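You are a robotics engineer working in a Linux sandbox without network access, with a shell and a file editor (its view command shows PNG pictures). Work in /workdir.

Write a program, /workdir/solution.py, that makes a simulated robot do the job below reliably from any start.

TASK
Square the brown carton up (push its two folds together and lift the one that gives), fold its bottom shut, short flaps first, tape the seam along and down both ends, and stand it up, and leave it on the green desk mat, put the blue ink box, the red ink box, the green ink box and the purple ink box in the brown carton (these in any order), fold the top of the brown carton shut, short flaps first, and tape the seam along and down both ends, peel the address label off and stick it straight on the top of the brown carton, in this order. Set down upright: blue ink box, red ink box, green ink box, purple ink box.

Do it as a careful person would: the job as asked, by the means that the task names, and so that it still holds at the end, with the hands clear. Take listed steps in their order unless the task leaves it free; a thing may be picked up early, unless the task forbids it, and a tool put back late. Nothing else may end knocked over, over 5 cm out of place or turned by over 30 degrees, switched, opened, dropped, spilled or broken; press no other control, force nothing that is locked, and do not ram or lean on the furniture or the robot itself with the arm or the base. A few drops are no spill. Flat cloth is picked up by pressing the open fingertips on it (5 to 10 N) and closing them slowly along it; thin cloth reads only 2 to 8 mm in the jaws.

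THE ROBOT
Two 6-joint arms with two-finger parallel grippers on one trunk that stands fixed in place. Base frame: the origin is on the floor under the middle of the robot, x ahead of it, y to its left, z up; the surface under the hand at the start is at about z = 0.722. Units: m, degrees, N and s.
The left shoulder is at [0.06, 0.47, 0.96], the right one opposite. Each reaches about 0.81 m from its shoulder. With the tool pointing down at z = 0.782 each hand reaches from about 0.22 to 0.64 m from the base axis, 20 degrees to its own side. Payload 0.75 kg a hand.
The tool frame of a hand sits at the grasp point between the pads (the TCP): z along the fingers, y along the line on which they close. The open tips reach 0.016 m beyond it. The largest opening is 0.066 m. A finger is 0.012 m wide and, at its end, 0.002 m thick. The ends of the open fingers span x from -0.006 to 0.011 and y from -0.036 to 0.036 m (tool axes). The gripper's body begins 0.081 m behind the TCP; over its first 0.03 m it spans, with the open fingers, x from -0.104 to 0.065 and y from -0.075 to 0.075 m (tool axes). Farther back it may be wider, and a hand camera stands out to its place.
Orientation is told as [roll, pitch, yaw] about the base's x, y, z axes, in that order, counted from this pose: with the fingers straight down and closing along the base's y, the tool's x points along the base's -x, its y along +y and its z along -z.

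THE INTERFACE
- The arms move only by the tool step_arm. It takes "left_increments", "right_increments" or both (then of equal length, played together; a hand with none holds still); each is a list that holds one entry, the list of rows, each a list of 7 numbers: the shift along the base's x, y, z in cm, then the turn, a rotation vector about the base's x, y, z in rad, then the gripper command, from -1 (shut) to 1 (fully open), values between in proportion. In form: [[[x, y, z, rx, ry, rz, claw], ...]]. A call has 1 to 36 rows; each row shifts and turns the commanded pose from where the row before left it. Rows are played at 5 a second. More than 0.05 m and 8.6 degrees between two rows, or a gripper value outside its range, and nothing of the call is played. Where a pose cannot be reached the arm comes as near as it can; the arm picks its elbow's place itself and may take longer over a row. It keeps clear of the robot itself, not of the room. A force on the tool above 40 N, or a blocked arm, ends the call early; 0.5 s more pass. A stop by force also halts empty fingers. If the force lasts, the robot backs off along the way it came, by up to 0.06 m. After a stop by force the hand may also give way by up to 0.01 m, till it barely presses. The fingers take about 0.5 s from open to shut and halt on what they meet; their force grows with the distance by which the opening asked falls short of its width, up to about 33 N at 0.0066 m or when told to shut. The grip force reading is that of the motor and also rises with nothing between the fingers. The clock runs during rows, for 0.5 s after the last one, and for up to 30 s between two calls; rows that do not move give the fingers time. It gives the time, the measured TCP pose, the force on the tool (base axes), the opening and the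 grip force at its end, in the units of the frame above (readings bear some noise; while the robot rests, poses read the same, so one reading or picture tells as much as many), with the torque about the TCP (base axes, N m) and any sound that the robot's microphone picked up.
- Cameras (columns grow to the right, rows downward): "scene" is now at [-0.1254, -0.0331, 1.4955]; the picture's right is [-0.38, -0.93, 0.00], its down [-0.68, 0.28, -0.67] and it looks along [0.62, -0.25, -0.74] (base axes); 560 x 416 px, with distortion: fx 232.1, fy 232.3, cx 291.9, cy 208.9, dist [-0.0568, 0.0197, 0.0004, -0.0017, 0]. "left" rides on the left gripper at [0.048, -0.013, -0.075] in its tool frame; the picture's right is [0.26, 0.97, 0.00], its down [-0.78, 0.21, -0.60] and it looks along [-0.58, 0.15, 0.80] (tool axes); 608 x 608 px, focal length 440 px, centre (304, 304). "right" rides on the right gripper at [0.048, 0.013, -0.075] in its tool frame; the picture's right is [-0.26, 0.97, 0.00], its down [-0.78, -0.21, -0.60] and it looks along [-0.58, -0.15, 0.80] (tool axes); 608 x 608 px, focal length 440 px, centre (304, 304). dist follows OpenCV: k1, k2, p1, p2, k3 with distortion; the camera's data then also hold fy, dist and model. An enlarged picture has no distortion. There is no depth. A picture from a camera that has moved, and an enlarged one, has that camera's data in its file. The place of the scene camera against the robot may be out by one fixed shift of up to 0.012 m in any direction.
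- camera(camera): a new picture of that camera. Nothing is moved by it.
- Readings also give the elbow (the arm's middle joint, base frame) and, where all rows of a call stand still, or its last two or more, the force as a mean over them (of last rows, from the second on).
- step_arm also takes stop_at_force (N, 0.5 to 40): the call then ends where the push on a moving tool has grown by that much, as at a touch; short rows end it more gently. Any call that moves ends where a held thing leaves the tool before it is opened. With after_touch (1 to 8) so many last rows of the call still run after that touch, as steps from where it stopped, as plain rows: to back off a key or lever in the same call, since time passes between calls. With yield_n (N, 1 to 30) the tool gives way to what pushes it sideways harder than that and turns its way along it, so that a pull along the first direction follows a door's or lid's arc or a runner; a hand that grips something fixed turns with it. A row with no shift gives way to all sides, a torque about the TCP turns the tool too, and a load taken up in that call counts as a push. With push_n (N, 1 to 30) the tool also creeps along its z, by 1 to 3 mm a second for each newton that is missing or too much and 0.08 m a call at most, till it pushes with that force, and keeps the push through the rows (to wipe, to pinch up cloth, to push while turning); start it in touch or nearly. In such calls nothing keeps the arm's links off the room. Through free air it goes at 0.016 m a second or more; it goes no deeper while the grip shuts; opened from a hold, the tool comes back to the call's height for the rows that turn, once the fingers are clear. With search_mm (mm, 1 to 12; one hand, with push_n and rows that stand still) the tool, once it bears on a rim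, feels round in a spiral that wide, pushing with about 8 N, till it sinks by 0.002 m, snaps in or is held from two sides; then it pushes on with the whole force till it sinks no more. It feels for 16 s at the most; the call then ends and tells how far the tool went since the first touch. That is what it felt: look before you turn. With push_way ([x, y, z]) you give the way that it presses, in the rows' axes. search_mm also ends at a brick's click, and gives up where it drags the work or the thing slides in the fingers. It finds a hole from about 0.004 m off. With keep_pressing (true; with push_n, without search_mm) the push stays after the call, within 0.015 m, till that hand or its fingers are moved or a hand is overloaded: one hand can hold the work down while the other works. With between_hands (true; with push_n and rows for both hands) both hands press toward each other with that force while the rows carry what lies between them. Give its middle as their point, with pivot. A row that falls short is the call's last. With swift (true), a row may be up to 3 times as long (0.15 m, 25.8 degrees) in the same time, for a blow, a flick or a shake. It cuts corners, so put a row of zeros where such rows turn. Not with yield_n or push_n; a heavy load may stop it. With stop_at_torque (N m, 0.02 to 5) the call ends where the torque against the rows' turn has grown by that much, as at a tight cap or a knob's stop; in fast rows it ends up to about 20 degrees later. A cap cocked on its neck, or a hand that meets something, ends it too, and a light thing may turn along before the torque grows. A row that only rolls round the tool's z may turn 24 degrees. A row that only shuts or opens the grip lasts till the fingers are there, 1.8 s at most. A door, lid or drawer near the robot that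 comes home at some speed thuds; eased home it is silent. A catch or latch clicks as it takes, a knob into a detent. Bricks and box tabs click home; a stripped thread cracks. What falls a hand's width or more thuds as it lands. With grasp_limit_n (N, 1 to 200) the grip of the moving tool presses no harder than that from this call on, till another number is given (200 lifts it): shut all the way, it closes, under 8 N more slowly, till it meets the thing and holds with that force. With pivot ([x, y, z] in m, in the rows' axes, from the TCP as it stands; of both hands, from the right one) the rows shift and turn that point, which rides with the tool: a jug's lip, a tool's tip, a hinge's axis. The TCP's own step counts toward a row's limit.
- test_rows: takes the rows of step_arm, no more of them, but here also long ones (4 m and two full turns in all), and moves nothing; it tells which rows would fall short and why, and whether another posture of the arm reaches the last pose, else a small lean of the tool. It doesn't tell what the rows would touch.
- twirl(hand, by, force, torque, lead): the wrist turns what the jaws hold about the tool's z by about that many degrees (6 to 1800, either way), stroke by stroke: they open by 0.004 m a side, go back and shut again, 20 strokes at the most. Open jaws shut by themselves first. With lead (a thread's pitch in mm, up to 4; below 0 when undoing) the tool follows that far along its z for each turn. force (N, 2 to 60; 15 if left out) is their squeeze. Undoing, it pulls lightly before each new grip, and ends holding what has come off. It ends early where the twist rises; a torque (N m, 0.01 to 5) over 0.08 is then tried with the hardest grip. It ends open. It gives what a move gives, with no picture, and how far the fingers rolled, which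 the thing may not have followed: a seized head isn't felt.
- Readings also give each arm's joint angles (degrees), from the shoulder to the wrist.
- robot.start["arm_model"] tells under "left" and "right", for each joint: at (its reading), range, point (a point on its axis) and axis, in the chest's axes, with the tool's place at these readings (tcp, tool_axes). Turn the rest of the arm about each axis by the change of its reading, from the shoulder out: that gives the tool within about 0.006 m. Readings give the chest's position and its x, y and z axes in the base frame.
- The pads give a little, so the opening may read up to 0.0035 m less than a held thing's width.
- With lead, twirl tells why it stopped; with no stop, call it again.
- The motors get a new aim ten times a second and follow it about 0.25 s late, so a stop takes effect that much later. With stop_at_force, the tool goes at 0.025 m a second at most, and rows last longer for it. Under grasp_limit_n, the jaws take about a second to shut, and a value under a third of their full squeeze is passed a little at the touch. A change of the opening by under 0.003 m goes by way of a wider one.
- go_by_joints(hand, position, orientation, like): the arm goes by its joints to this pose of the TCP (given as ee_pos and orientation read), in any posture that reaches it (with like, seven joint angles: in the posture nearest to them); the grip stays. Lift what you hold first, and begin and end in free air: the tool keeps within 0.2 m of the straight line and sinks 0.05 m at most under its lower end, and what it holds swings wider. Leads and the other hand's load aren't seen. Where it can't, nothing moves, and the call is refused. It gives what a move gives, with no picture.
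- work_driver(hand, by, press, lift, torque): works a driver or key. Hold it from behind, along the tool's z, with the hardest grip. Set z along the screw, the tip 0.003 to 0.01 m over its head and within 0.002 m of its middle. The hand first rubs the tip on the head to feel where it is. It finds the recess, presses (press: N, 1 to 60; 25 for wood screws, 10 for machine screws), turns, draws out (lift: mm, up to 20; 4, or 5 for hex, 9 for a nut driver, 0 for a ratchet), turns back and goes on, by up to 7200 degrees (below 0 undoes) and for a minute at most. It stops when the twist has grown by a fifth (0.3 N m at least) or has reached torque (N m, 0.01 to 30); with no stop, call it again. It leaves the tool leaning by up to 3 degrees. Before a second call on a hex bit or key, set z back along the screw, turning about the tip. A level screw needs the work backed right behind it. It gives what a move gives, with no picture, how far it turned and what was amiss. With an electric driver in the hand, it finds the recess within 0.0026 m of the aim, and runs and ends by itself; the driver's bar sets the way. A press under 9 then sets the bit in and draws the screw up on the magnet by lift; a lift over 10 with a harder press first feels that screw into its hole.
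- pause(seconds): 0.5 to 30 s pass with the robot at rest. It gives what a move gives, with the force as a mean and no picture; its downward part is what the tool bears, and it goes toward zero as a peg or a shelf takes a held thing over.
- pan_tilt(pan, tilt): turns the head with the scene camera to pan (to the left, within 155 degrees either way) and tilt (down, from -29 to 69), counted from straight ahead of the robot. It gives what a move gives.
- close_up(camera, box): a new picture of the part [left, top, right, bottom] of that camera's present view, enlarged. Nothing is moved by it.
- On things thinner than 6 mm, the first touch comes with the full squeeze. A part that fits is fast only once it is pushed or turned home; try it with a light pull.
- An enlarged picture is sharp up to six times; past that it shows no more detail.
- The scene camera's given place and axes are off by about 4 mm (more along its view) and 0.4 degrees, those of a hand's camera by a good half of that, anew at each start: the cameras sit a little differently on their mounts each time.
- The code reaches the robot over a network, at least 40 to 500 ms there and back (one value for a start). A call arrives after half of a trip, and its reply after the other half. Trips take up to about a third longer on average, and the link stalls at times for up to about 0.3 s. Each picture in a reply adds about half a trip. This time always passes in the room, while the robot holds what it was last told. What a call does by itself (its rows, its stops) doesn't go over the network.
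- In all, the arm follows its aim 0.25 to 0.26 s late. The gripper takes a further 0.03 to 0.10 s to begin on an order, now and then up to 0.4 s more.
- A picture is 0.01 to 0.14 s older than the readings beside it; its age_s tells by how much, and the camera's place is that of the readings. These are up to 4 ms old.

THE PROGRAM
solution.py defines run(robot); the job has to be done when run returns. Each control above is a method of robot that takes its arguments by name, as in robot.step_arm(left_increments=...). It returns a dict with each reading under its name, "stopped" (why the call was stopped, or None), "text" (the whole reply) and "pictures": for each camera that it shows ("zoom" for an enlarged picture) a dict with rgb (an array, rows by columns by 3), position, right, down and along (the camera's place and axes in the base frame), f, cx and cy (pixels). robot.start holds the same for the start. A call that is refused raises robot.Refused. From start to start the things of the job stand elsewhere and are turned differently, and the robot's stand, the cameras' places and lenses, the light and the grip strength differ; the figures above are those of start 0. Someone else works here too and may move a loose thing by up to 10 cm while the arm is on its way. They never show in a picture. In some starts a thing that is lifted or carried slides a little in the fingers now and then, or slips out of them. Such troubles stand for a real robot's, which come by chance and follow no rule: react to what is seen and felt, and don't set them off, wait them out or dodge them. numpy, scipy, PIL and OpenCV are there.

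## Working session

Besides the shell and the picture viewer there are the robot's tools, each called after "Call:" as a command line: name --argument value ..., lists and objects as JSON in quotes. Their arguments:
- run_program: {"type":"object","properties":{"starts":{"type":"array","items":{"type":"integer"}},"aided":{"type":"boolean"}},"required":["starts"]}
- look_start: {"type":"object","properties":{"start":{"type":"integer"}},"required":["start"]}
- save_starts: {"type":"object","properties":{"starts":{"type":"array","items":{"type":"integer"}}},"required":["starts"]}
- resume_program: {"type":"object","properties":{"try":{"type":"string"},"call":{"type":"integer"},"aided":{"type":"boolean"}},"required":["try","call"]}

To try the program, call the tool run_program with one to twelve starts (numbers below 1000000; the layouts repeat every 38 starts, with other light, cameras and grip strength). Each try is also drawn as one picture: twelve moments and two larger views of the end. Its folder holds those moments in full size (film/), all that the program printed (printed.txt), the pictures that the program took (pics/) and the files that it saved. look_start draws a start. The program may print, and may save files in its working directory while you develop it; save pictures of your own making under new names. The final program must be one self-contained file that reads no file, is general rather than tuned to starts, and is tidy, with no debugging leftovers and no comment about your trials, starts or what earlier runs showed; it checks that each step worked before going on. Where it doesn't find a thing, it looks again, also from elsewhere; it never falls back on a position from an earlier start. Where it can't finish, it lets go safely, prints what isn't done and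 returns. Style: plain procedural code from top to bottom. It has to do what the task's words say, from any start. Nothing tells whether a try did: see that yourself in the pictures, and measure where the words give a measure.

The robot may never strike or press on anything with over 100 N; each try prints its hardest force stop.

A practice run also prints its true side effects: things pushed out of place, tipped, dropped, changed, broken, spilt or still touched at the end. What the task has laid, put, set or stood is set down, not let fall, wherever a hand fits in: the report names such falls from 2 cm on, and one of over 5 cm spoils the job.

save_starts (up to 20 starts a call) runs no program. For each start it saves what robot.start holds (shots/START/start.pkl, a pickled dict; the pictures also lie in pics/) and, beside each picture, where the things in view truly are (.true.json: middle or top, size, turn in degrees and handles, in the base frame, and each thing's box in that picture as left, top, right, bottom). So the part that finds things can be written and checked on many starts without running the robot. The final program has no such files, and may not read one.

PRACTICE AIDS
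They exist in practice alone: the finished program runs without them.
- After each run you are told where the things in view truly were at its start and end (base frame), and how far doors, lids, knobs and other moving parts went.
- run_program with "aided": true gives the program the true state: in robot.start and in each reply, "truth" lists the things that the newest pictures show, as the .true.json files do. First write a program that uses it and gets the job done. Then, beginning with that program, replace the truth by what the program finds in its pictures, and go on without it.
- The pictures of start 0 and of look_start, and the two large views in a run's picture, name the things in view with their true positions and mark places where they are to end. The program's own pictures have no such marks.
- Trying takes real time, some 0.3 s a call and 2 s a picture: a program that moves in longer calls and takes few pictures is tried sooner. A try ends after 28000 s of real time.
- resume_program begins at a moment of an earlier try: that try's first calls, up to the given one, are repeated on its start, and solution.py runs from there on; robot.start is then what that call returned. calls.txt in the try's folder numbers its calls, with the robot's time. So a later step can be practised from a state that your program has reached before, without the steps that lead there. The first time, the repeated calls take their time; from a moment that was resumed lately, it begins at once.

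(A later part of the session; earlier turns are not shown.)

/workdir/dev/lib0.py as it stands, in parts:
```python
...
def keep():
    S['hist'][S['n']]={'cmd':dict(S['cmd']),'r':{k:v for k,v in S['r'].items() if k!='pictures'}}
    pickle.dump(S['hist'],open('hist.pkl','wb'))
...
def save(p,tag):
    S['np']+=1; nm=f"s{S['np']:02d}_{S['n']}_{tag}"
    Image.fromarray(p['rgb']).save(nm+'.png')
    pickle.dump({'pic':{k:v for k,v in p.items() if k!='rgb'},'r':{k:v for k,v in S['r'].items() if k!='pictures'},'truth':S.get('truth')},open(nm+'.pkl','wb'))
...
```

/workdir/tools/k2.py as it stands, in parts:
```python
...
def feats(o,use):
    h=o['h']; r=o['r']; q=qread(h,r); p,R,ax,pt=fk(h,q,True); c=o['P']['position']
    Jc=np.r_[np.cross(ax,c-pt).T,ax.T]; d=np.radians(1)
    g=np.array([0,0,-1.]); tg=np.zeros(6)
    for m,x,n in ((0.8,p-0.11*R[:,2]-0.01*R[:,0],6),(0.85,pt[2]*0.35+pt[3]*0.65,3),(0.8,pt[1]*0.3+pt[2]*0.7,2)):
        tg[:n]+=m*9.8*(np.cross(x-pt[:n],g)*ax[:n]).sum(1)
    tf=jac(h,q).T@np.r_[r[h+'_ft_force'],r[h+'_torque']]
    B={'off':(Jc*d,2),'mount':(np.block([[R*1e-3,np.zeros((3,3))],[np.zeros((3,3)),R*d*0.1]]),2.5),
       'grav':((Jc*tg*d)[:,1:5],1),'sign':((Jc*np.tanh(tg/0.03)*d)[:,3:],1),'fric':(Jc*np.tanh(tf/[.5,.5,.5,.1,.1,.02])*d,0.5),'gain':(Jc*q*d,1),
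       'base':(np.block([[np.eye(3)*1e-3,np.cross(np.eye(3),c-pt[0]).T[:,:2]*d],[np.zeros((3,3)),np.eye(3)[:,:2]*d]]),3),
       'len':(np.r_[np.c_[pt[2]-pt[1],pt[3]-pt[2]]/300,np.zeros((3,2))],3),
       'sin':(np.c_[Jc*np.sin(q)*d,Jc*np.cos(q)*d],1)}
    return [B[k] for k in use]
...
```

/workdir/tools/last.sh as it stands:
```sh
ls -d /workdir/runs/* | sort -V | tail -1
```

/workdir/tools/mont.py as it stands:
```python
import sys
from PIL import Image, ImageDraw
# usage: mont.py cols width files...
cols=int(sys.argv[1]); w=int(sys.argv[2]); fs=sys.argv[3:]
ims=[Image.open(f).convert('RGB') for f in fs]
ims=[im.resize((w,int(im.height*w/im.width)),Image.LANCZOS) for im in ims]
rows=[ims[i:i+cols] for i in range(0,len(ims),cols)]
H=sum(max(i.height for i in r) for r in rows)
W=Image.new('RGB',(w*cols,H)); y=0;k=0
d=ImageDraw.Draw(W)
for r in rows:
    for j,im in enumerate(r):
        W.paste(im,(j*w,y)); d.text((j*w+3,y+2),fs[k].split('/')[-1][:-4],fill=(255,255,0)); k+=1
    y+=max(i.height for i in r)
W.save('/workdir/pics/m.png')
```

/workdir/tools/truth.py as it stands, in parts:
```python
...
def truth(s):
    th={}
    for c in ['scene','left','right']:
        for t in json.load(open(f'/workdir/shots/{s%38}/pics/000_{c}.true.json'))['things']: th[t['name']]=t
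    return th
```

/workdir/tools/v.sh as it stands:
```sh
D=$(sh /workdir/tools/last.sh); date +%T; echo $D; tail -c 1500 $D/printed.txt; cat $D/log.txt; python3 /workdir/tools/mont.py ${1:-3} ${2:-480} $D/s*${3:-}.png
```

View /workdir/pics/m.png

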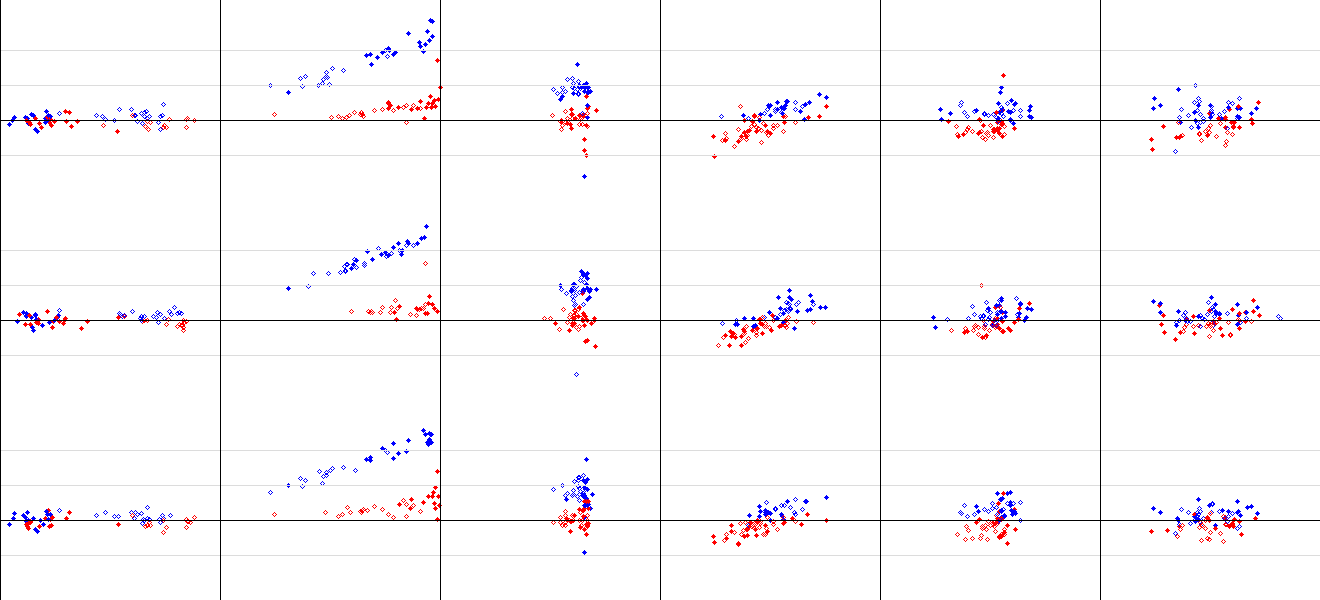

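```bash
cd /workdir; mkdir -p src
cat > src/10_kin.py <<'E'
"""Set up a flat carton, tape its bottom, pack four ink boxes, tape its top and label it."""
from types import SimpleNamespace as Record

import cv2
import numpy as np
from scipy import ndimage
from scipy.optimize import least_squares
from scipy.spatial.transform import Rotation

HANDS = ("left", "right")
X, Y, Z = np.eye(3)
MAT_Z, TABLE_Z = 0.722, 0.720
MAT_SIZE = np.array([0.30, 0.40])

# All that is known at the moment: the robot, its newest readings, both arms and the things.
W = Record()


class Stuck(Exception):
    """A step could not be done."""


# ---------------------------------------------------------------- geometry

def unit(v):
    v = np.asarray(v, float)
    return v / np.linalg.norm(v)


def dist(a, b):
    return float(np.linalg.norm(np.subtract(a, b)))


def cos(degrees):
    return np.cos(np.radians(degrees))


def sin(degrees):
    return np.sin(np.radians(degrees))


def wrap(angle, period=360.0):
    return (angle + period / 2) % period - period / 2


def heading(yaw):
    return np.array([cos(yaw), sin(yaw), 0.0])


def yaw_of(v):
    return float(np.degrees(np.arctan2(v[1], v[0])))


def from_rotvec(v):
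    return cv2.Rodrigues(np.array(v, float))[0]


def to_rotvec(R):
    return Rotation.from_matrix(R).as_rotvec()


def turn(axis, degrees):
    return from_rotvec(unit(axis) * np.radians(degrees))


def angle_between(R1, R2):
    return float(np.degrees(np.arccos(np.clip((np.trace(R1.T @ R2) - 1) / 2, -1, 1))))


def frame(z, x=None, y=None):
    """Axes with the given z, and with x (or y) as near as can be to the given direction."""
    z = unit(z)
    x = unit(np.cross(y, z) if x is None else x - z * (z @ x))
    return np.column_stack([x, np.cross(z, x), z])


def leaning(yaw, lean, roll=0.0):
    """Tool axes: fingers down, then swung by lean toward yaw; at roll 0 the camera is below."""
    return turn(Z, yaw) @ turn(Y, -lean) @ np.diag([-1.0, 1, -1]) @ turn(Z, roll)


# ---------------------------------------------------------------- arm model

SHOULDER = {"left": np.array([0.06, 0.47, 0.96]), "right": np.array([0.06, -0.47, 0.96])}
JOINT_SIGN = {"left": np.array([-1.0, 1, 1, -1, 1, -1]), "right": np.ones(6)}
JOINT_LOW = np.array([-175.0, -104, 14, -175, -105, -175])
JOINT_HIGH = np.array([175.0, 70, 178, 175, 126, 175])
UPPER_ARM, FOREARM, HAND_LENGTH, UPPER_ARM_RISE = 0.30584, 0.3, 0.1998, 78.78
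TIP = 0.016
FLANGE_TO_TOOL = np.array([[0.0, 0, 1], [0, 1, 0], [-1, 0, 0]])
# Errors of an arm: six joint zeros, its foot's shift and tilt, two link lengths, camera mount.
ARM_ERROR_SPREAD = np.array([0.7, 0.7, 0.7, 2, 2, 2, 0.004, 0.004, 0.003, 0.006, 0.006, 0.001, 0.001,
                             0.003, 0.003, 0.003, 0.004, 0.004, 0.004])
NO_ERROR = np.zeros(len(ARM_ERROR_SPREAD))


def chain(hand, q, error=NO_ERROR):
    """Fingertip place, tool axes, joint axes and joint places at these joint angles."""
    q = q + error[:6]
    shoulder = SHOULDER[hand] + error[6:9]
    R1 = from_rotvec([error[9], error[10], 0]) @ turn(Z, q[0])
    R3 = R1 @ turn(Y, q[1] + q[2] - 90)
    R4 = R3 @ turn(X, q[3])
    R = R4 @ turn(Y, q[4]) @ turn(X, q[5]) @ FLANGE_TO_TOOL
    rise = UPPER_ARM_RISE - q[1]
    elbow = shoulder + (UPPER_ARM + error[11]) * (R1 @ [cos(rise), 0, sin(rise)])
    wrist = elbow + (FOREARM + error[12]) * R3[:, 0]
    axes = np.array([R1[:, 2], R1[:, 1], R1[:, 1], R3[:, 0], R4[:, 1], R[:, 2]])
    places = np.array([shoulder, shoulder, elbow, wrist, wrist, wrist])
    return wrist + (HAND_LENGTH + TIP) * R[:, 2], R, axes, places


def postures(hand, p, R):
    """Both sets of joint angles that put the fingertips at p; none if that is out of reach."""
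    error = W.arm[hand].error
    foot = from_rotvec([error[9], error[10], 0])
    wrist = foot.T @ (p - (HAND_LENGTH + TIP) * R[:, 2] - SHOULDER[hand] - error[6:9])
    a, b, c = UPPER_ARM + error[11], FOREARM + error[12], np.linalg.norm(wrist)
    if not 0.1 < c < a + b:
        return []
    line = np.degrees(np.arcsin(wrist[2] / c))
    upper = line + np.degrees(np.arccos((a * a + c * c - b * b) / (2 * a * c)))
    fore = line - np.degrees(np.arccos((b * b + c * c - a * a) / (2 * b * c)))
    q1, q2 = yaw_of(wrist), UPPER_ARM_RISE - upper
    M = (foot @ turn(Z, q1) @ turn(Y, -fore)).T @ R @ FLANGE_TO_TOOL.T
    q4, q5, q6 = np.degrees([np.arctan2(M[1, 0], -M[2, 0]), np.arccos(np.clip(M[0, 0], -1, 1)),
                             np.arctan2(M[0, 1], M[0, 2])])
    return [wrap(np.array([q1, q2, 90 - q2 - fore, *wrist_angles]) - error[:6])
            for wrist_angles in ((q4, q5, q6), (q4 + 180, -q5, q6 + 180))]


def posture_near(hand, p, R, near):
    options = [near + wrap(q - near) for q in postures(hand, p, R)]
    return min(options, key=lambda q: np.abs(q - near).sum(), default=None)


def joint_room(q):
    """Degrees left to the nearest end of a joint."""
    return -99.0 if q is None else float(min((q - JOINT_LOW).min(), (JOINT_HIGH - q).min()))


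def joint_lag(hand, q, way):
    """Degrees by which the joints rest off their command after moving that way (+1 or -1)."""
    p, R, axes, places = chain(hand, q)
    masses = [(0.8, p - 0.126 * R[:, 2] - 0.01 * R[:, 0], 6),
              (0.85, 0.35 * places[2] + 0.65 * places[3], 3),
              (0.8, 0.3 * places[1] + 0.7 * places[2], 2)]
    load = W.arm[hand].load
    if load:
        masses.append((load.mass, p + R @ load.centre, 6))
    torque = np.zeros(6)
    for mass, centre, joints in masses:
        lever = centre - places[:joints]
        torque[:joints] += 9.8 * mass * (lever[:, 0] * axes[:joints, 1] - lever[:, 1] * axes[:joints, 0])
    sag = np.array([0, 0.147, 0.12, 0.9, 0.45, 1.5]) * torque
    friction = np.array([0.08, 0.05, 0.05, 0.17, 0.22, 0.2])
    friction = friction + np.array([0, 0.095, 0.09, 0.2, 0.2, 0.5]) * np.abs(torque)
    return sag - way * friction


# ---------------------------------------------------------------- clearance

def grid(xs, ys, zs, radius):
    return [(x, y, z, radius) for x in xs for y in ys for z in zs]


# Balls (x, y, z, radius) that cover the gripper's body, in tool axes from the fingertips.
BODY_BALLS = np.array(
    grid((-0.013, 0.013), np.linspace(-0.063, 0.063, 8), (-0.108, -0.122), 0.014)
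    + grid((0.035, 0.053), (-0.011, 0.011), (-0.099,), 0.013)
    + grid((-0.098,), (-0.012, 0.012), (-0.125, -0.14), 0.018)
    + grid((-0.078, -0.05), (0,), (-0.138,), 0.024)
    + grid((-0.02,), (0,), (-0.125,), 0.026)
    + grid((0,), (0,), (-0.15, -0.18, -0.21), 0.034))


def finger_balls(gap):
    balls = []
    for back in np.linspace(0.003, 0.087, 15):
        half = min(0.003 + 0.32 * back, 0.026)
        thick = min(0.4 * back, 0.023)
        middle = 0.0025 * (1 - back / 0.1)
        sides = [side * (gap / 2 + out) for side in (-1, 1) for out in (0.003, thick)]
        balls += grid((middle - half, middle + half), sides, (-back,), 0.003)
    return np.array(balls)


def arm_balls(hand, q, gap=None, load=True):
    """Balls that cover the forearm and the hand; the fingers only if their gap is given."""
    p, R, _, places = chain(hand, q, W.arm[hand].error)
    parts = [BODY_BALLS] if gap is None else [BODY_BALLS, finger_balls(gap)]
    if load and W.arm[hand].load:
        parts.append(W.arm[hand].load.balls)
    balls = np.vstack(parts)
    balls[:, :3] = p + balls[:, :3] @ R.T
    forearm = np.column_stack([np.linspace(places[2], places[3], 9), np.full(9, 0.042)])
    return np.vstack([balls, forearm])


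def block(centre, axes, size):
    return Record(centre=np.array(centre, float), axes=axes, half=np.array(size) / 2)


def gap_to_blocks(balls, blocks):
    least = 1.0
    for b in blocks:
        beyond = np.abs((balls[:, :3] - b.centre) @ b.axes) - b.half
        outside = np.linalg.norm(np.maximum(beyond, 0), axis=1) + np.minimum(beyond.max(1), 0)
        least = min(least, (outside - balls[:, 3]).min())
    return float(least)


def gap_between(a, b):
    square = (a[:, None, 0] - b[:, 0]) ** 2 + (a[:, None, 1] - b[:, 1]) ** 2 + (a[:, None, 2] - b[:, 2]) ** 2
    return float((np.sqrt(square) - a[:, 3:] - b[:, 3]).min())


def obstacles(*except_for):
    return [b for name, blocks in W.blocks.items() if name not in except_for for b in blocks]


def other(hand):
    return HANDS[hand == "left"]


def clearance(hand, q, gap=None, ignore=(), load=True):
    """Distance from the arm in that posture to the things about and to the other arm."""
    balls = arm_balls(hand, q, gap, load)
    least = gap_to_blocks(balls, obstacles(*ignore))
    if "arm" not in ignore:
        mate = W.arm[other(hand)]
        least = min(least, gap_between(balls, arm_balls(other(hand), mate.q, mate.gap)) - 0.01)
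    return least
E
cat > src/20_move.py <<'E'
# ---------------------------------------------------------------- moving

OPEN = 0.066
PARKED = {"left": np.array([10.0, -20, 95, 0, 95, 0]), "right": np.array([-35.0, -20, 95, 0, 95, 0])}


def note(reply):
    W.reading = reply
    return reply


def read_joints(hand):
    return np.delete(W.reading[hand + "_joint angles"], 2) * JOINT_SIGN[hand]


def read_pose(hand):
    R = Rotation.from_euler("xyz", W.reading[hand + "_orientation"], degrees=True).as_matrix()
    return np.array(W.reading[hand + "_ee_pos"]), R @ np.diag([-1.0, 1, -1])


def where(hand):
    """The true place of the fingertips and the true tool axes."""
    return chain(hand, read_joints(hand), W.arm[hand].error)[:2]


def force(hand):
    return np.array(W.reading[hand + "_ft_force"])


def jaw_gap(hand):
    return W.reading[hand + "_finger_gap"]


def tcp_pose(hand, q):
    p, R = chain(hand, q)[:2]
    return p - TIP * R[:, 2], R


def adopt_measured(hand):
    arm = W.arm[hand]
    arm.command, arm.q, arm.trim = read_pose(hand), read_joints(hand), np.zeros(6)
    arm.p, arm.R = where(hand)


def row_to(hand, q, gap):
    """The row that brings the joints to q, with their lag allowed for."""
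    arm = W.arm[hand]
    arm.way = np.clip(arm.way + (q - arm.q) / 0.25, -1, 1)
    p, R = tcp_pose(hand, q - joint_lag(hand, q, arm.way) + arm.trim)
    shift, spin = p - arm.command[0], to_rotvec(R @ arm.command[1].T)
    shift *= min(1, 0.0495 / (np.linalg.norm(shift) + 1e-9))
    spin *= min(1, 0.148 / (np.linalg.norm(spin) + 1e-9))
    arm.command = arm.command[0] + shift, from_rotvec(spin) @ arm.command[1]
    arm.q, arm.gap = q, gap
    arm.p, arm.R = chain(hand, q, arm.error)[:2]
    return [float(v) for v in (*(100 * shift), *spin, np.clip(2 * gap / OPEN - 1, -1, 1))]


def play(steps, rest=0, **options):
    """Play lists of (joint angles, gap) for one or both hands; False if the robot stopped."""
    count = max(map(len, steps.values())) + rest
    for first in range(0, count, 36):
        span = range(first, min(first + 36, count))
        rows = {hand + "_increments": [[row_to(hand, *path[min(i, len(path) - 1)]) for i in span]]
                for hand, path in steps.items()}
        if note(W.robot.step_arm(**rows, **options))["stopped"]:
            for hand in steps:
                adopt_measured(hand)
            return False
    return True


def pose(p=None, R=None, gap=None):
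    """A way point for the fingertips; what is left out stays as it is."""
    return Record(p=p, R=R, gap=gap)


def straight_steps(paths, speed, spin_speed, start=None):
    """Joint steps along straight lines through the way points; None if they cannot be reached."""
    now = start or {hand: W.arm[hand] for hand in paths}
    now = {hand: Record(p=a.p, R=a.R, gap=a.gap, q=a.q) for hand, a in now.items()}
    steps = {hand: [] for hand in paths}
    for i in range(max(map(len, paths.values()))):
        ends, seconds = {}, 0.0
        for hand, path in paths.items():
            a, b = now[hand], path[min(i, len(path) - 1)]
            b = pose(*(old if new is None else new for old, new in zip((a.p, a.R, a.gap), (b.p, b.R, b.gap))))
            seconds = max(seconds, dist(a.p, b.p) / speed, angle_between(a.R, b.R) / spin_speed)
            ends[hand] = b
        count = max(1, int(np.ceil(5 * seconds - 0.01)))
        for hand, b in ends.items():
            a = now[hand]
            b.q, spin = a.q, to_rotvec(b.R @ a.R.T)
            for t in np.arange(1, count + 1) / count:
                b.q = posture_near(hand, a.p + t * (b.p - a.p), from_rotvec(t * spin) @ a.R, b.q)
                if joint_room(b.q) < 0:
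                    return None
                steps[hand].append((b.q, a.gap + t * (b.gap - a.gap)))
        now = ends
    return steps


def move_both(paths, speed=0.1, spin_speed=30.0, rest=0, **options):
    steps = straight_steps(paths, speed, spin_speed)
    if steps is None:
        raise Stuck("a place is out of reach")
    return play(steps, rest, **options)


def move(hand, *path, **options):
    return move_both({hand: path}, **options)


def shift(hand, by, **options):
    return move(hand, pose(W.arm[hand].p + by), **options)


def set_jaws(hand, gap, rest=3, **options):
    return play({hand: [(W.arm[hand].q, gap)]}, rest, **options)


def settle(*hands, within=0.0015):
    """In free air, trim the command until the fingertips are where they should be."""
    for _ in range(4):
        off = [h for h in hands
               if dist(where(h)[0], W.arm[h].p) > within or angle_between(where(h)[1], W.arm[h].R) > 1.0]
        if not off:
            return
        for hand in off:
            W.arm[hand].trim = W.arm[hand].trim + 0.9 * (W.arm[hand].q - read_joints(hand))
        play({hand: [(W.arm[hand].q, W.arm[hand].gap)] for hand in off}, rest=1)


def joint_steps(hand, corners, gap, speed):
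    """Joint steps along straight lines in joint space, eased in and out."""
    steps = []
    for a, b in zip(corners, corners[1:]):
        poses = [chain(hand, q)[:2] for q in np.linspace(a, b, 7)]
        pace = max(max(dist(p[0], q[0]) / speed, angle_between(p[1], q[1]) / (200 * speed))
                   for p, q in zip(poses, poses[1:]))
        count = int(max(30 * pace, np.abs(b - a).max() / 9)) + 1
        shares = np.cumsum([0.5] + [1.0] * count + [0.5])
        steps += [(a + (b - a) * t, gap) for t in shares / shares[-1]]
    return steps


def lifted(hand, q, height):
    """A posture with the same wrist angles and the wrist higher, and drawn in if need be."""
    rise = np.degrees(height / 0.45)
    return np.clip(q + [0, -1.3 * rise, 0.5 * rise, 0, 0.8 * rise * cos(q[3]), 0], JOINT_LOW + 2, JOINT_HIGH - 2)


def plan_route(hand, goal, gap):
    """Corners of the shortest of a few routes in joint space that keeps clear of everything."""
    start = W.arm[hand].q
    routes = [[start, goal]]
    for height in (0.06, 0.13, 0.22):
        a, b = lifted(hand, start, height), lifted(hand, goal, height)
        routes += [[start, b, goal], [start, a, goal], [start, a, b, goal]]
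    for height in (0.06, 0.13, 0.22):
        a, b = lifted(hand, start, height), lifted(hand, goal, height)
        aside = PARKED[hand][:3]
        routes.append([start, a, np.r_[aside, a[3:]], np.r_[aside, b[3:]], b, goal])
    ends = [(q, clearance(hand, q, gap)) for q in (start, goal)]
    best, best_lack = None, 1.0
    for route in routes:
        lack = 0.0
        for q, _ in joint_steps(hand, route, gap, 0.12):
            wanted = min([0.035] + [room - 0.002 + 0.001 * np.abs(q - end).max() for end, room in ends])
            lack = max(lack, wanted - clearance(hand, q, gap))
            if lack >= best_lack:
                break
        if lack < best_lack:
            best, best_lack = route, lack
        if lack == 0:
            break
    if best_lack > 0.03:
        raise Stuck("the %s arm finds no free way" % hand)
    return best


def travel(hand, goal, gap=None, speed=0.18):
    """Go to these joint angles through free air."""
    gap = W.arm[hand].gap if gap is None else gap
    for _ in range(3):
        W.arm[hand].trim = np.zeros(6)
        went = play({hand: joint_steps(hand, plan_route(hand, goal, gap), gap, speed)})
        if not went and W.arm[hand].load:
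            return False
        if went:
            if np.abs(read_joints(hand) - goal).max() > 4 or dist(where(hand)[0], W.arm[hand].p) > 0.015:
                go_by_joints(hand, goal)
            return True
    raise Stuck("the %s arm is blocked" % hand)


def go_by_joints(hand, q):
    """Let the robot take the arm to these joint angles, which also makes its command known."""
    arm = W.arm[hand]
    arm.way, arm.trim = np.clip((q - read_joints(hand)) / 2, -1, 1), np.zeros(6)
    p, R = tcp_pose(hand, q - joint_lag(hand, q, arm.way))
    angles = Rotation.from_matrix(R @ np.diag([-1.0, 1, -1])).as_euler("xyz", degrees=True)
    note(W.robot.go_by_joints(hand=hand, position=p.tolist(), orientation=angles.tolist(),
                              like=np.insert(q * JOINT_SIGN[hand], 2, 0).tolist()))
    arm.command, arm.q = (p, R), q
    arm.p, arm.R = chain(hand, q, arm.error)[:2]
    if W.reading["stopped"]:
        adopt_measured(hand)


def posture_for(hand, *path):
    """The joint angles at the first way point from which the whole path goes best, or None."""
    best, best_score = None, -np.inf
    for q in postures(hand, path[0].p, path[0].R):
        start = {hand: Record(p=path[0].p, R=path[0].R, gap=0.0, q=q)}
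        steps = straight_steps({hand: path}, 0.1, 30.0, start)
        if steps is None:
            continue
        angles = np.array([step[0] for step in steps[hand]])
        if np.abs(angles[:, 4]).min() < 10:
            continue
        wrist_room = min((angles - JOINT_LOW)[:, 3:].min(), (JOINT_HIGH - angles)[:, 3:].min())
        score = 20 * min(wrist_room, 12) - abs(q[3])
        if score > best_score:
            best, best_score = q, score
    return best


def approach(hand, *path, speed=0.18):
    """Travel to the first way point, in a posture from which the others can be reached."""
    q = posture_for(hand, *path)
    if q is None:
        raise Stuck("a place is out of the %s arm's reach" % hand)
    return travel(hand, q, path[0].gap, speed)


def park(*hands):
    for hand in hands:
        if np.abs(W.arm[hand].q - PARKED[hand]).max() > 1:
            travel(hand, PARKED[hand])
E
cat > src/30_see.py <<'E'
# ---------------------------------------------------------------- pictures

OTHER, WHITE, GREEN, BROWN = range(4)
SCENE_ERROR_SPREAD = np.array([0.008, 0.008, 0.008, 0.007, 0.007, 0.007])


def as_view(picture):
    axes = np.column_stack([picture["right"], picture["down"], picture["along"]])
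    return Record(rgb=np.asarray(picture["rgb"]), p=np.array(picture["position"], float), R=axes,
                  f=np.array([picture["f"], picture.get("fy", picture["f"])]),
                  centre=np.array([picture["cx"], picture["cy"]]), dist=picture.get("dist"))


def moved(view, p, R):
    return Record(**{**vars(view), "p": p, "R": R})


def true_scene_view(view, error):
    return moved(view, view.p + error[:3], from_rotvec(error[3:]) @ view.R)


def true_hand_view(view, hand, q, error):
    (p0, R0), (p, R) = chain(hand, q)[:2], chain(hand, q, error)[:2]
    return moved(view, p + R @ (R0.T @ (view.p - p0) + error[13:16]),
                 R @ from_rotvec(error[16:]) @ R0.T @ view.R)


def project(view, points):
    local = (np.asarray(points) - view.p) @ view.R
    xy = local[..., :2] / np.maximum(local[..., 2:], 0.005)
    if view.dist is not None:
        r2 = (xy ** 2).sum(-1, keepdims=True)
        xy = xy * (1 + view.dist[0] * r2 + view.dist[1] * r2 ** 2)
    return view.centre + view.f * xy


def on_plane(view, pixels, point, normal=Z):
    """Where the rays through these pixels meet a plane."""
    xy = (np.asarray(pixels, float) - view.centre) / view.f
    rays = np.concatenate([xy, np.ones_like(xy[..., :1])], -1) @ view.R.T
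    return view.p + rays * (((point - view.p) @ normal) / (rays @ normal))[..., None]


def sample(image, pixels, smooth=True):
    """The image's values at a two-dimensional array of pixel places; zero outside it."""
    places = np.clip(pixels - 0.5, -99, 9999).astype(np.float32)
    return cv2.remap(image, places, None, cv2.INTER_LINEAR if smooth else cv2.INTER_NEAREST)


def add_colours(view, white=None):
    """Add brightness, redness, blueness (all against the desk's white) and a class per pixel."""
    rgb = cv2.GaussianBlur(view.rgb.astype(np.float32), (0, 0), 0.8) + 2
    if white is None:
        pixels = rgb[::4, ::4].reshape(-1, 3)
        darkest = pixels.min(1)
        white = np.median(pixels[darkest >= np.percentile(darkest, 88)], 0)
    rgb = rgb / white
    view.white, view.light = white, rgb.mean(2)
    view.red, view.blue = np.log(rgb[..., 0] / rgb[..., 1]), np.log(rgb[..., 2] / rgb[..., 1])
    view.kind = np.full(view.light.shape, OTHER, np.uint8)
    view.kind[(abs(view.red) < 0.13) & (abs(view.blue) < 0.15) & (view.light > 0.5)] = WHITE
    view.kind[(view.red < -0.25) & (view.blue > view.red + 0.1) & (view.blue < 0) & (view.light > 0.1)] = GREEN
    view.kind[(view.red > 0.13) & (view.red < 0.65) & (view.blue < -0.2) & (view.light > 0.1)] = BROWN
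    return view


def scene_picture(points):
    """An enlarged picture from the head that just holds these points."""
    pixels = project(W.head, points)
    size = np.array(W.head.rgb.shape[1::-1])
    span = size * min(1.0, max((np.ptp(pixels, axis=0) / size).max(), 1 / 6))
    corner = np.clip((pixels.min(0) + pixels.max(0) - span) / 2, 0, size - span)
    box = [int(v) for v in (*corner, *(corner + span))]
    return as_view(W.robot.close_up(camera="scene", box=box)["pictures"]["zoom"])


def around(centre, radius):
    return centre + radius * np.vstack([W.head.R.T[:2], -W.head.R.T[:2]])


def look(centre, radius):
    """A picture from the head of what lies within radius of centre."""
    view = true_scene_view(scene_picture(around(centre, radius)), W.scene_error)
    return add_colours(view, W.white.get("scene"))


def hand_look(hand):
    view = as_view(W.robot.camera(camera=hand)["pictures"][hand])
    return add_colours(true_hand_view(view, hand, read_joints(hand), W.arm[hand].error), W.white.get(hand))


def from_above(view, image, centre, half, cell=0.002, smooth=False):
    """The image laid out on the level plane through centre (rows along x), and each cell's place."""
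    ticks = np.arange(-half, half, cell)
    places = centre + ticks[:, None, None] * X + ticks[None, :, None] * Y
    return sample(image, project(view, places), smooth), places


def best_rectangle(score, places, size, yaws):
    """Middle, yaw and mean score of the rectangle that covers most of a score laid out from above."""
    cell = dist(places[0, 0], places[1, 0])
    middle = (np.array(score.shape) - 1) / 2
    best = (-np.inf,)
    for yaw in yaws:
        spin = cv2.getRotationMatrix2D(tuple(middle), -float(yaw), 1)
        turned = cv2.warpAffine(score.astype(np.float32), spin, score.shape)
        means = cv2.blur(turned, (round(size[1] / cell), round(size[0] / cell)), borderType=cv2.BORDER_CONSTANT)
        if means.max() > best[0]:
            offset = (np.array(np.unravel_index(means.argmax(), means.shape)) - middle) * cell
            best = (means.max(), places.mean((0, 1)) + turn(Z, yaw) @ np.append(offset, 0), float(yaw))
    return best[1], best[2], float(best[0])


def outline(corners, spacing=0.006, closed=True):
    """Points along a polygon, and its direction at each."""
    points, ways = [], []
    for a, b in zip(corners if closed else corners[:-1], np.roll(corners, -1, 0)):
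        count = max(1, int(dist(a, b) / spacing))
        points += [a + (b - a) * (i + 0.5) / count for i in range(count)]
        ways += [unit(b - a)] * count
    return np.array(points), np.array(ways)


def rectangle(size):
    return np.array([[1, 1, 0], [-1, 1, 0], [-1, -1, 0], [1, -1, 0]]) * np.append(size[:2], 0) / 2


def find_edges(view, points, ways, inside, outside, reach):
    """Near each point of an outline (anticlockwise), the pixel where inside changes to outside."""
    pixels = project(view, points)
    along = project(view, points + 0.001 * ways) - pixels
    normals = along[:, ::-1] * [-1, 1] / (np.linalg.norm(along, axis=1, keepdims=True) + 1e-9)
    offsets = np.arange(-reach - 4, reach + 4.1, 0.5)
    lines = pixels[:, None] + offsets[:, None] * normals[:, None]
    colour = sample(view.rgb.astype(np.float32), lines)
    change = ndimage.gaussian_filter1d(np.linalg.norm(colour[:, 10:-6] - colour[:, 6:-10], axis=2), 1.5, axis=1)
    change *= sample(inside.astype(np.uint8), lines, False)[:, :-16]
    change *= sample(outside.astype(np.uint8), lines, False)[:, 16:]
    found = (change.max(1) > 8) & ((points - view.p) @ view.R[:, 2] > 0.03)
    return pixels + offsets[8 + change.argmax(1), None] * normals, normals, found


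def edge_misfit(view, points, edges):
    pixels, normals, found = edges
    return ((project(view, points[found]) - pixels[found]) * normals[found]).sum(1)


# ---------------------------------------------------------------- calibration on the mat

def mat_outline(place):
    points, ways = outline(rectangle(MAT_SIZE), 0.008)
    R = turn(Z, place[2])
    return points @ R.T + [place[0], place[1], MAT_Z], ways @ R.T


def spot_mat(view):
    kinds, places = from_above(view, view.kind, np.array([0.45, -0.15, MAT_Z]), 0.5, 0.004)
    score = 1.0 * (kinds == GREEN) + 0.15 * (kinds == BROWN) - 1.0 * (kinds == WHITE)
    centre, yaw, share = best_rectangle(score, places, MAT_SIZE, range(-20, 21, 2))
    return (centre, yaw) if share > 0.2 else None


def find_mat():
    """Turn the head to the mat; it stays so from here on."""
    for pan, tilt in ((-12, 50), (-35, 50), (15, 50)):
        note(W.robot.pan_tilt(pan=pan, tilt=tilt))
        note(W.robot.pause(seconds=0.5))
        W.head = add_colours(as_view(W.robot.camera(camera="scene")["pictures"]["scene"]))
        found = spot_mat(W.head)
        if found:
            W.mat, W.mat_yaw = found
            return
    raise Stuck("the green desk mat is not in sight")


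def viewing_postures(hand, count):
    """Postures, as unlike as can be, in which the hand's camera sees the mat."""
    sight = np.array([-0.58, 0.15 if hand == "left" else -0.15, 0.8])
    options = []
    for yaw in range(0, 360, 30):
        for lean in (10, 30, 50):
            for roll in range(0, 360, 40):
                R = leaning(yaw, lean, roll)
                p = W.mat - 0.42 * R @ sight - R @ [0.048, 0, -0.091]
                for q in postures(hand, p, R)[:1]:
                    if (R @ sight)[2] < -0.6 and p[0] > 0.26 and joint_room(q) > 8 and q[4] > 20 and abs(q[3]) < 110:
                        options.append(q)
    options = [q for q in options if clearance(hand, q, OPEN) > 0.06]
    marks = np.array([[*(q[:3] / 30), q[3] / 40, q[4] / 35, cos(q[5]), sin(q[5])] for q in options])
    chosen = [int(marks[:, 1].argmax())]
    while len(chosen) < count:
        chosen.append(int(np.linalg.norm(marks[:, None] - marks[chosen], axis=2).min(1).argmax()))
    return sorted((options[i] for i in chosen), key=lambda q: q[5])


def fit_errors(shots):
    """Fit the mat's place and the errors of the head and both arms to pictures of the mat."""
    count = len(ARM_ERROR_SPREAD)
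    spread = np.r_[0.1, 0.1, 5.0, SCENE_ERROR_SPREAD, ARM_ERROR_SPREAD, ARM_ERROR_SPREAD]
    first = np.r_[W.mat[:2], W.mat_yaw, np.zeros(len(spread) - 3)]
    part = {"scene": slice(3, 9), "left": slice(9, 9 + count), "right": slice(9 + count, None)}
    rim, ways = outline(rectangle(MAT_SIZE), 0.008)

    def laid_out(x):
        values = first + x * spread
        views = [true_scene_view(view, values[part[camera]]) if camera == "scene"
                 else true_hand_view(view, camera, q, values[part[camera]]) for camera, q, view in shots]
        return views, rim @ turn(Z, values[2]).T + [values[0], values[1], MAT_Z]

    def misfits(x):
        views, points = laid_out(x)
        return [edge_misfit(view, points, found) for view, found in zip(views, edges)]

    x = np.zeros(len(spread))
    for reach in (60, 30, 12, 5, 3):
        views, points = laid_out(x)
        edges = [find_edges(view, points, ways @ turn(Z, W.mat_yaw).T, view.kind == GREEN, view.kind == WHITE, reach)
                 for view in views]
        misfit = np.concatenate(misfits(x))
        slopes = np.column_stack([(np.concatenate(misfits(x + 0.001 * e)) - misfit) / 0.001 for e in np.eye(len(x))])
        step = np.zeros(len(x))
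        for scale in np.geomspace(reach, reach / 5, 8):
            weighted = slopes.T / (1 + ((misfit + slopes @ step) / scale) ** 2) ** 2 / (1.2 * reach) ** 2
            step = -np.linalg.solve(weighted @ slopes + np.eye(len(x)), weighted @ misfit + x)
        x += step
    values = first + x * spread
    W.mat, W.mat_yaw, W.scene_error = np.append(values[:2], MAT_Z), values[2], values[part["scene"]]
    for hand, arm in W.arm.items():
        arm.error = values[part[hand]]
        arm.p, arm.R = chain(hand, arm.q, arm.error)[:2]
    return [int((np.abs(misfit) < 1.5).sum()) for misfit in misfits(x)]


def calibrate():
    """Learn where the fingertips and the cameras truly are, by looking at the mat with all three."""
    shots = [("scene", None, add_colours(scene_picture(W.mat + rectangle(MAT_SIZE + 0.08))))]
    for count in (8, 11):
        for hand in HANDS:
            for q in viewing_postures(hand, count):
                travel(hand, q)
                note(W.robot.pause(seconds=0.5))
                view = as_view(W.robot.camera(camera=hand)["pictures"][hand])
                shots.append((hand, read_joints(hand), add_colours(view)))
            park(hand)
        hits = fit_errors(shots)
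        good = [camera for (camera, _, _), n in zip(shots, hits) if n > 30]
        if "scene" in good and min(good.count(hand) for hand in HANDS) >= 6:
            for camera in set(good):
                W.white[camera] = np.median([view.white for name, _, view in shots if name == camera], 0)
            return
    raise Stuck("the cameras do not agree on where the mat is")


def wake_up(robot):
    """Take the arms out of the way, find the mat and calibrate on it."""
    W.robot, W.reading, W.white = robot, robot.start, {}
    W.arm = {hand: Record(error=NO_ERROR, way=np.zeros(6), gap=OPEN, load=None) for hand in HANDS}
    for hand in HANDS:
        adopt_measured(hand)
    play({hand: joint_steps(hand, [arm.q, lifted(hand, arm.q, 0.08), PARKED[hand] + [0, 4, 4, 0, 0, 0]], OPEN, 0.18)
          for hand, arm in W.arm.items()})
    for hand in HANDS:
        go_by_joints(hand, PARKED[hand])
    find_mat()
    W.blocks = {"desk": [block([0.5, 0, TABLE_Z - 0.5], np.eye(3), [2, 3, 1])],
                "deck": [block([-0.33, 0, 0.335], np.eye(3), [1, 1.3, 1])],
                "sheet": [block(W.mat + [0.42, 0, 0.14], np.eye(3), [0.4, 0.5, 0.3])],
                "unknown": [block(W.mat + 0.04 * Z, np.eye(3), [0.6, 1.0, 0.08])]}
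    calibrate()
    del W.blocks["unknown"]
E
cat > tools/build.py <<'E'
import glob
def source(): return '\n\n'.join(open(f).read() for f in sorted(glob.glob('/workdir/src/*.py')))
if __name__=='__main__': open('/workdir/solution.py','w').write(source())
E
cat > dev/harness.py <<'E'
import sys,pickle,glob,time,os
os.environ.setdefault('OPENBLAS_NUM_THREADS','1')
for _f in sorted(glob.glob('/workdir/src/*.py')): exec(compile(open(_f).read(),_f,'exec'))
if 'run' in globals(): run_all=run
from PIL import Image
np.set_printoptions(precision=3,suppress=True,linewidth=200)
D=Record(n=0,k=0,truth={},log=sys.stdout,hist=[])
def L(*a): print(*a,file=D.log,flush=True)
def I(v): return ' '.join(str(int(round(x))) for x in np.ravel(v))
def mm(v): return I(np.array(v)*1000)
class Proxy:
    def __init__(s,r): s._r=r; s.start=r.start; s.Refused=r.Refused
    def __getattr__(s,name):
        def f(**kw):
            D.n+=1; r=getattr(s._r,name)(**kw)
            if 'truth' in r: D.truth={t['name']:t for t in r['truth']}
            if 'left_ee_pos' in r:
                ex=[l for l in r['text'].split('\n') if not l.startswith(('clock','left_','right_','chest','head','left joints','right joints','stops so'))]
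                if ex: L('  !!',D.n,name,' / '.join(ex)[:220])
            return r
        return f
def state(): return {k:v for k,v in vars(W).items() if k!='robot'}
def mark(name):
    pickle.dump((D.n,state()),open(f'mark_{name}.pkl','wb')); L('== mark',name,'call',D.n,'t',W.reading['clock'])
def load(run,name):
    D.n,st=pickle.load(open(glob.glob(f'/workdir/runs/{run}*/mark_{name}.pkl')[0],'rb')); vars(W).update(st)
def begin(robot,run=None,name=None):
    D.log=open('log.txt','w'); P=Proxy(robot)
    if run: load(run,name)
    D.truth={t['name']:t for t in robot.start.get('truth',[])}
    W.robot=P; return P
def keep(view,tag=''):
    D.k+=1; nm=f"s{D.k:02d}_{D.n}_{tag}"; Image.fromarray(view.rgb).save(nm+'.png')
    pickle.dump((Record(**{k:v for k,v in vars(view).items() if k in('rgb','p','R','f','centre','dist')}),D.truth,{k:v for k,v in state().items() if k!='head'}),open(nm+'.pkl','wb')); return view
def zoom(c,r=0.2,tag=''): return keep(look(np.array(c),r),tag)
def cam(h): return keep(hand_look(h),h)
def st(*hands,tag=''):
    for h in hands or HANDS:
        p,R=where(h); a=W.arm[h]
        L(D.n,tag,h[0],'p',mm(p),'e',mm(p-a.p),'|',I(np.degrees(to_rotvec(R@a.R.T))),'F',I(force(h)),'g',round(jaw_gap(h)*1000,1))
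def tw(p):
    "truth point -> my frame"
    m=np.array(D.truth['green desk mat']['top']) if 'green desk mat' in D.truth else np.array([round((W.mat[0]-.02)/.05)*.05+.02,round((W.mat[1]-.01)/.05)*.05+.01,MAT_Z])
    return W.mat+turn(Z,W.mat_yaw)@(np.array(p)-m)
def tcarton():
    T=D.truth; c=T.get('brown carton')
    L('   C',c and (mm(tw(c['centre'])),int(c['yaw']),c['tilt']),' '.join(''.join(w[0] for w in k.split()[2:])+str(round(t['now'],1 if 'wall' in k else None)) for k,t in sorted(T.items()) if 'now' in t and abs(t['now'])>0.5))
E
cat > solution.py <<'E'
import sys; sys.path.insert(0,'/workdir/dev')
from harness import *
import harness as H
def run(robot):
    P=begin(robot); f=H.fit_errors
    def g(shots):
        t=time.time(); r=f(shots); L('hits',r,time.time()-t); return r
    H.fit_errors=g
    wake_up(P); L(W.mat,W.mat_yaw,W.scene_error)
    for h in HANDS: L(W.arm[h].error[:6],mm(W.arm[h].error[6:]))
    zoom(W.mat+[0.03,-0.03,0.05],0.38); mark('cal')
    for h,p,R in (('left',W.mat+[-0.08,0.165,0],leaning(-50,15)),('right',W.mat+[-0.17,-0.28,-0.002],leaning(0,0)),('right',W.mat+[-0.17,-0.28,-0.002],leaning(90,25,180))):
        approach(h,pose(p+0.03*Z,R,0.0)); st(h); settle(h); st(h)
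        for z in (0.008,0.004,0,-0.004,-0.008,0.03): move(h,pose(p+z*Z)); st(h)
E
```

```text
(no output)
```

Call:
run_program --starts '[18]' --aided true

```text
start 18: the program ran to its end; ended at 155 s after 83 calls; force stops 3, the hardest at 51 N; side effects: none; picture: runs/012_start18/film.png
truly, at the start (base frame, m): brown carton middle [0.472, -0.085, 0.724], turned -96.0 degrees; green desk mat top [0.47, -0.09, 0.722], turned -90.0 degrees; blue ink box middle [0.378, 0.166, 0.751], turned 46.0 degrees; brown carton inside top [0.423, -0.08, 0.795], turned -96.0 degrees; red ink box middle [0.362, 0.252, 0.751], turned -64.0 degrees; green ink box middle [0.514, 0.183, 0.751], turned -73.0 degrees; purple ink box middle [0.451, 0.26, 0.751], turned 61.0 degrees; address label middle [0.629, 0.224, 0.795], turned -110.0 degrees; brown carton left bottom flap middle [0.389, -0.046, 0.73], turned to 0.0 degrees (shut 90.0, open 0.0); brown carton front bottom flap middle [0.382, -0.076, 0.724], turned to 0.0 degrees (shut 90.0, open 0.0); brown carton left wall middle [0.476, -0.056, 0.73], turned to 2.0 degrees (shut 90.0, open 0.0); brown carton back bottom flap middle [0.367, -0.215, 0.733], turned to 0.0 degrees (shut 90.0, open 0.0); brown carton back wall middle [0.457, -0.225, 0.733], turned to 178.0 degrees (shut 90.0, open 0.0); brown carton left top flap middle [0.563, -0.065, 0.73], turned to 0.0 degrees (shut 90.0, open 0.0); brown carton front top flap middle [0.563, -0.095, 0.724], turned to 0.0 degrees (shut 90.0, open 0.0); brown carton back top flap middle [0.548, -0.234, 0.733], turned to 0.0 degrees (shut 90.0, open 0.0)
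truly, at the end (base frame, m): brown carton middle [0.472, -0.085, 0.724], turned -96.0 degrees; green desk mat top [0.47, -0.09, 0.722], turned -90.0 degrees; blue ink box middle [0.378, 0.166, 0.751], turned 46.0 degrees; brown carton inside top [0.423, -0.08, 0.795], turned -96.0 degrees; red ink box middle [0.362, 0.252, 0.751], turned -64.0 degrees; green ink box middle [0.514, 0.183, 0.751], turned -73.0 degrees; purple ink box middle [0.451, 0.26, 0.751], turned 61.0 degrees; address label middle [0.629, 0.224, 0.795], turned -110.0 degrees; brown carton left bottom flap middle [0.389, -0.046, 0.73], turned to 0.0 degrees (shut 90.0, open 0.0); brown carton front bottom flap middle [0.382, -0.076, 0.724], turned to 0.0 degrees (shut 90.0, open 0.0); brown carton left wall middle [0.476, -0.056, 0.73], turned to 2.0 degrees (shut 90.0, open 0.0); brown carton back bottom flap middle [0.367, -0.215, 0.733], turned to 0.0 degrees (shut 90.0, open 0.0); red tape gun middle [0.473, -0.433, 0.749], turned 7.0 degrees; brown carton back wall middle [0.457, -0.225, 0.733], turned to 178.0 degrees (shut 90.0, open 0.0); brown carton left top flap middle [0.563, -0.065, 0.73], turned to 0.0 degrees (shut 90.0, open 0.0); brown carton front top flap middle [0.563, -0.095, 0.724], turned to 0.0 degrees (shut 90.0, open 0.0)
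truly, parts that move: brown carton left bottom flap turns from 90 (shut) to 0 (open) degrees: 0 at the start, 0 to 0 on the way, 0 at the end; brown carton front bottom flap turns from 90 (shut) to 0 (open) degrees: 0 at the start, 0 to 0 on the way, 0 at the end; brown carton left wall turns from 90 (shut) to 0 (open) degrees: 2 at the start, 2 to 2 on the way, 2 at the end; brown carton back bottom flap turns from 90 (shut) to 0 (open) degrees: 0 at the start, 0 to 0 on the way, 0 at the end; brown carton back wall turns from 90 (shut) to 0 (open) degrees: 178 at the start, 178 to 178 on the way, 178 at the end; brown carton left top flap turns from 90 (shut) to 0 (open) degrees: 0 at the start, 0 to 0 on the way, 0 at the end; brown carton front top flap turns from 90 (shut) to 0 (open) degrees: 0 at the start, 0 to 0 on the way, 0 at the end; brown carton back top flap turns from 90 (shut) to 0 (open) degrees: 0 at the start, 0 to 0 on the way, 0 at the end
```

```bash
sh /workdir/tools/v.sh 1 800
```

```text
02:45:01
/workdir/runs/012_start18
hits [140, 105, 90, 96, 107, 115, 123, 99, 92, 97, 100, 111, 108, 124, 100, 93, 124] 0.8176372051239014
[ 0.469 -0.091  0.722] -0.0696055702395083 [ 0.009 -0.001  0.002 -0.001 -0.003 -0.002]
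[ 1.662 -0.439  0.057 -5.682  0.144 -1.733] 0 4 2 0 0 0 0 1 0 -4 1 0 0
[-0.889 -0.154  0.305  3.732 -1.392 -2.213] -2 -4 1 0 -3 0 0 2 0 1 0 3 0
== mark cal call 58 t 117.8
59  l p 391 75 753 e 2 1 1 | 0 0 0 F -1 3 2 g 0.0
61  l p 389 73 752 e -1 -1 0 | 0 0 0 F -5 6 2 g 0.0
62  l p 388 73 729 e -2 -1 -1 | 0 0 0 F -4 5 3 g 0.0
63  l p 388 73 727 e -1 -1 1 | 0 0 0 F -4 5 8 g 0.0
64  l p 388 73 728 e -1 -1 6 | 0 0 0 F -8 10 15 g 0.0
65  l p 388 73 728 e -1 -1 10 | 0 0 0 F -11 16 25 g 0.0
66  l p 388 73 728 e -1 -1 14 | 0 0 0 F -15 18 31 g 0.0
  !! 67 step_arm stopped in row 1 (left hand): the force on the tool passed its limit at 40 N (the readings are from after the stop); the commanded pose is now the measured one
67  l p 388 73 727 e 0 0 0 | 0 0 0 F 0 -2 1 g 0.0
68  r p 302 -370 747 e 3 1 -3 | 0 0 0 F 2 0 3 g 0.0
70  r p 299 -372 750 e -1 0 0 | 0 0 0 F 5 2 -6 g 0.0
71  r p 299 -370 733 e 0 1 5 | 0 0 0 F -4 -1 4 g 0.0
72  r p 300 -370 729 e 1 1 5 | 0 0 0 F -4 -1 3 g 0.0
73  r p 299 -370 724 e 0 1 4 | 0 0 0 F -4 -2 4 g 0.0
74  r p 300 -371 721 e 1 0 5 | 0 0 0 F -5 -2 8 g 0.0
75  r p 301 -371 721 e 2 0 9 | 0 -1 0 F -8 -2 37 g 0.0
76  r p 303 -370 754 e 4 1 4 | 0 -1 0 F 4 2 -6 g 0.0
77  r p 299 -371 749 e 0 0 -1 | 1 0 -1 F -3 0 4 g 0.0
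77  r p 299 -371 749 e 0 0 -1 | 1 0 -1 F -3 0 4 g 0.0
78  r p 299 -372 726 e 0 -1 -2 | 1 0 -1 F -3 0 4 g 0.0
79  r p 300 -372 723 e 1 -1 -1 | 1 0 0 F -6 -4 15 g 0.0
80  r p 300 -372 722 e 1 -1 2 | 1 0 0 F -12 -7 34 g 0.0
  !! 81 step_arm stopped in row 1 (right hand): the force on the tool passed its limit at 51 N (the readings are from after the stop); the commanded pose is now the measured one
81  r p 301 -372 723 e 0 0 0 | 0 0 0 F 1 0 3 g 0.0
  !! 82 step_arm stopped in row 1 (right hand): the force on the tool passed its limit at 45 N (the readings are from after the stop); the commanded pose is now the measured one
82  r p 301 -372 723 e 0 0 0 | 0 0 0 F -1 0 6 g 0.0
83  r p 303 -371 752 e 4 0 2 | 0 -1 0 F 4 0 -6 g 0.0
```

```bash
cd /workdir; cat > solution.py <<'E'
import sys; sys.path.insert(0,'/workdir/dev')
from harness import *
def run(robot):
    P=begin(robot,'012','cal')
    h='right'; p=W.mat+[-0.17,-0.26,-0.002]
    approach(h,pose(p+0.03*Z,leaning(0,0),0.0))
    for z in (0.004,0.001,-0.002,-0.005):
        move(h,pose(p+z*Z),speed=0.03); st(h); note(P.pause(seconds=3)); st(h)
    shift(h,0.08*Z)
    for la,lb in ((20,20),(28,28),(8,8)):
        zoom(W.mat,0.25)
        c=D.truth['brown carton']; a=c['yaw']; u=heading(a)
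        O=tw(c['centre']); O[2]=0.722
        A=O-0.1*u; B=O+0.1*u; C=B+0.14*u
        RL=leaning(a,la,180); RR=leaning(a+180,lb,180)
        approach('left',pose(A-0.025*u+0.05*Z,RL,OPEN)); approach('right',pose(C+0.025*u+0.05*Z,RR,OPEN))
        move_both({'left':[pose(A-0.02*u+0.005*Z)],'right':[pose(C+0.02*u+0.002*Z)]},speed=0.05); st()
        for sq in (0.0,0.015,0.03,0.045):
            move_both({'left':[pose(A+(0.3*sq-0.008)*u+0.005*Z)],'right':[pose(C+(0.008-sq)*u+0.003*Z)]},speed=0.03,rest=5); st()
            zoom(B,0.22); tcarton()
            if D.truth['brown carton left wall']['now']>4: 
                cam('left');cam('right'); mark('open'); return
        cam('left');cam('right')
        move_both({'left':[pose(A-0.02*u+0.005*Z),pose(A-0.025*u+0.05*Z)],'right':[pose(C+0.02*u+0.003*Z),pose(C+0.025*u+0.05*Z)]},speed=0.05)
E
```

```text
(no output)
```

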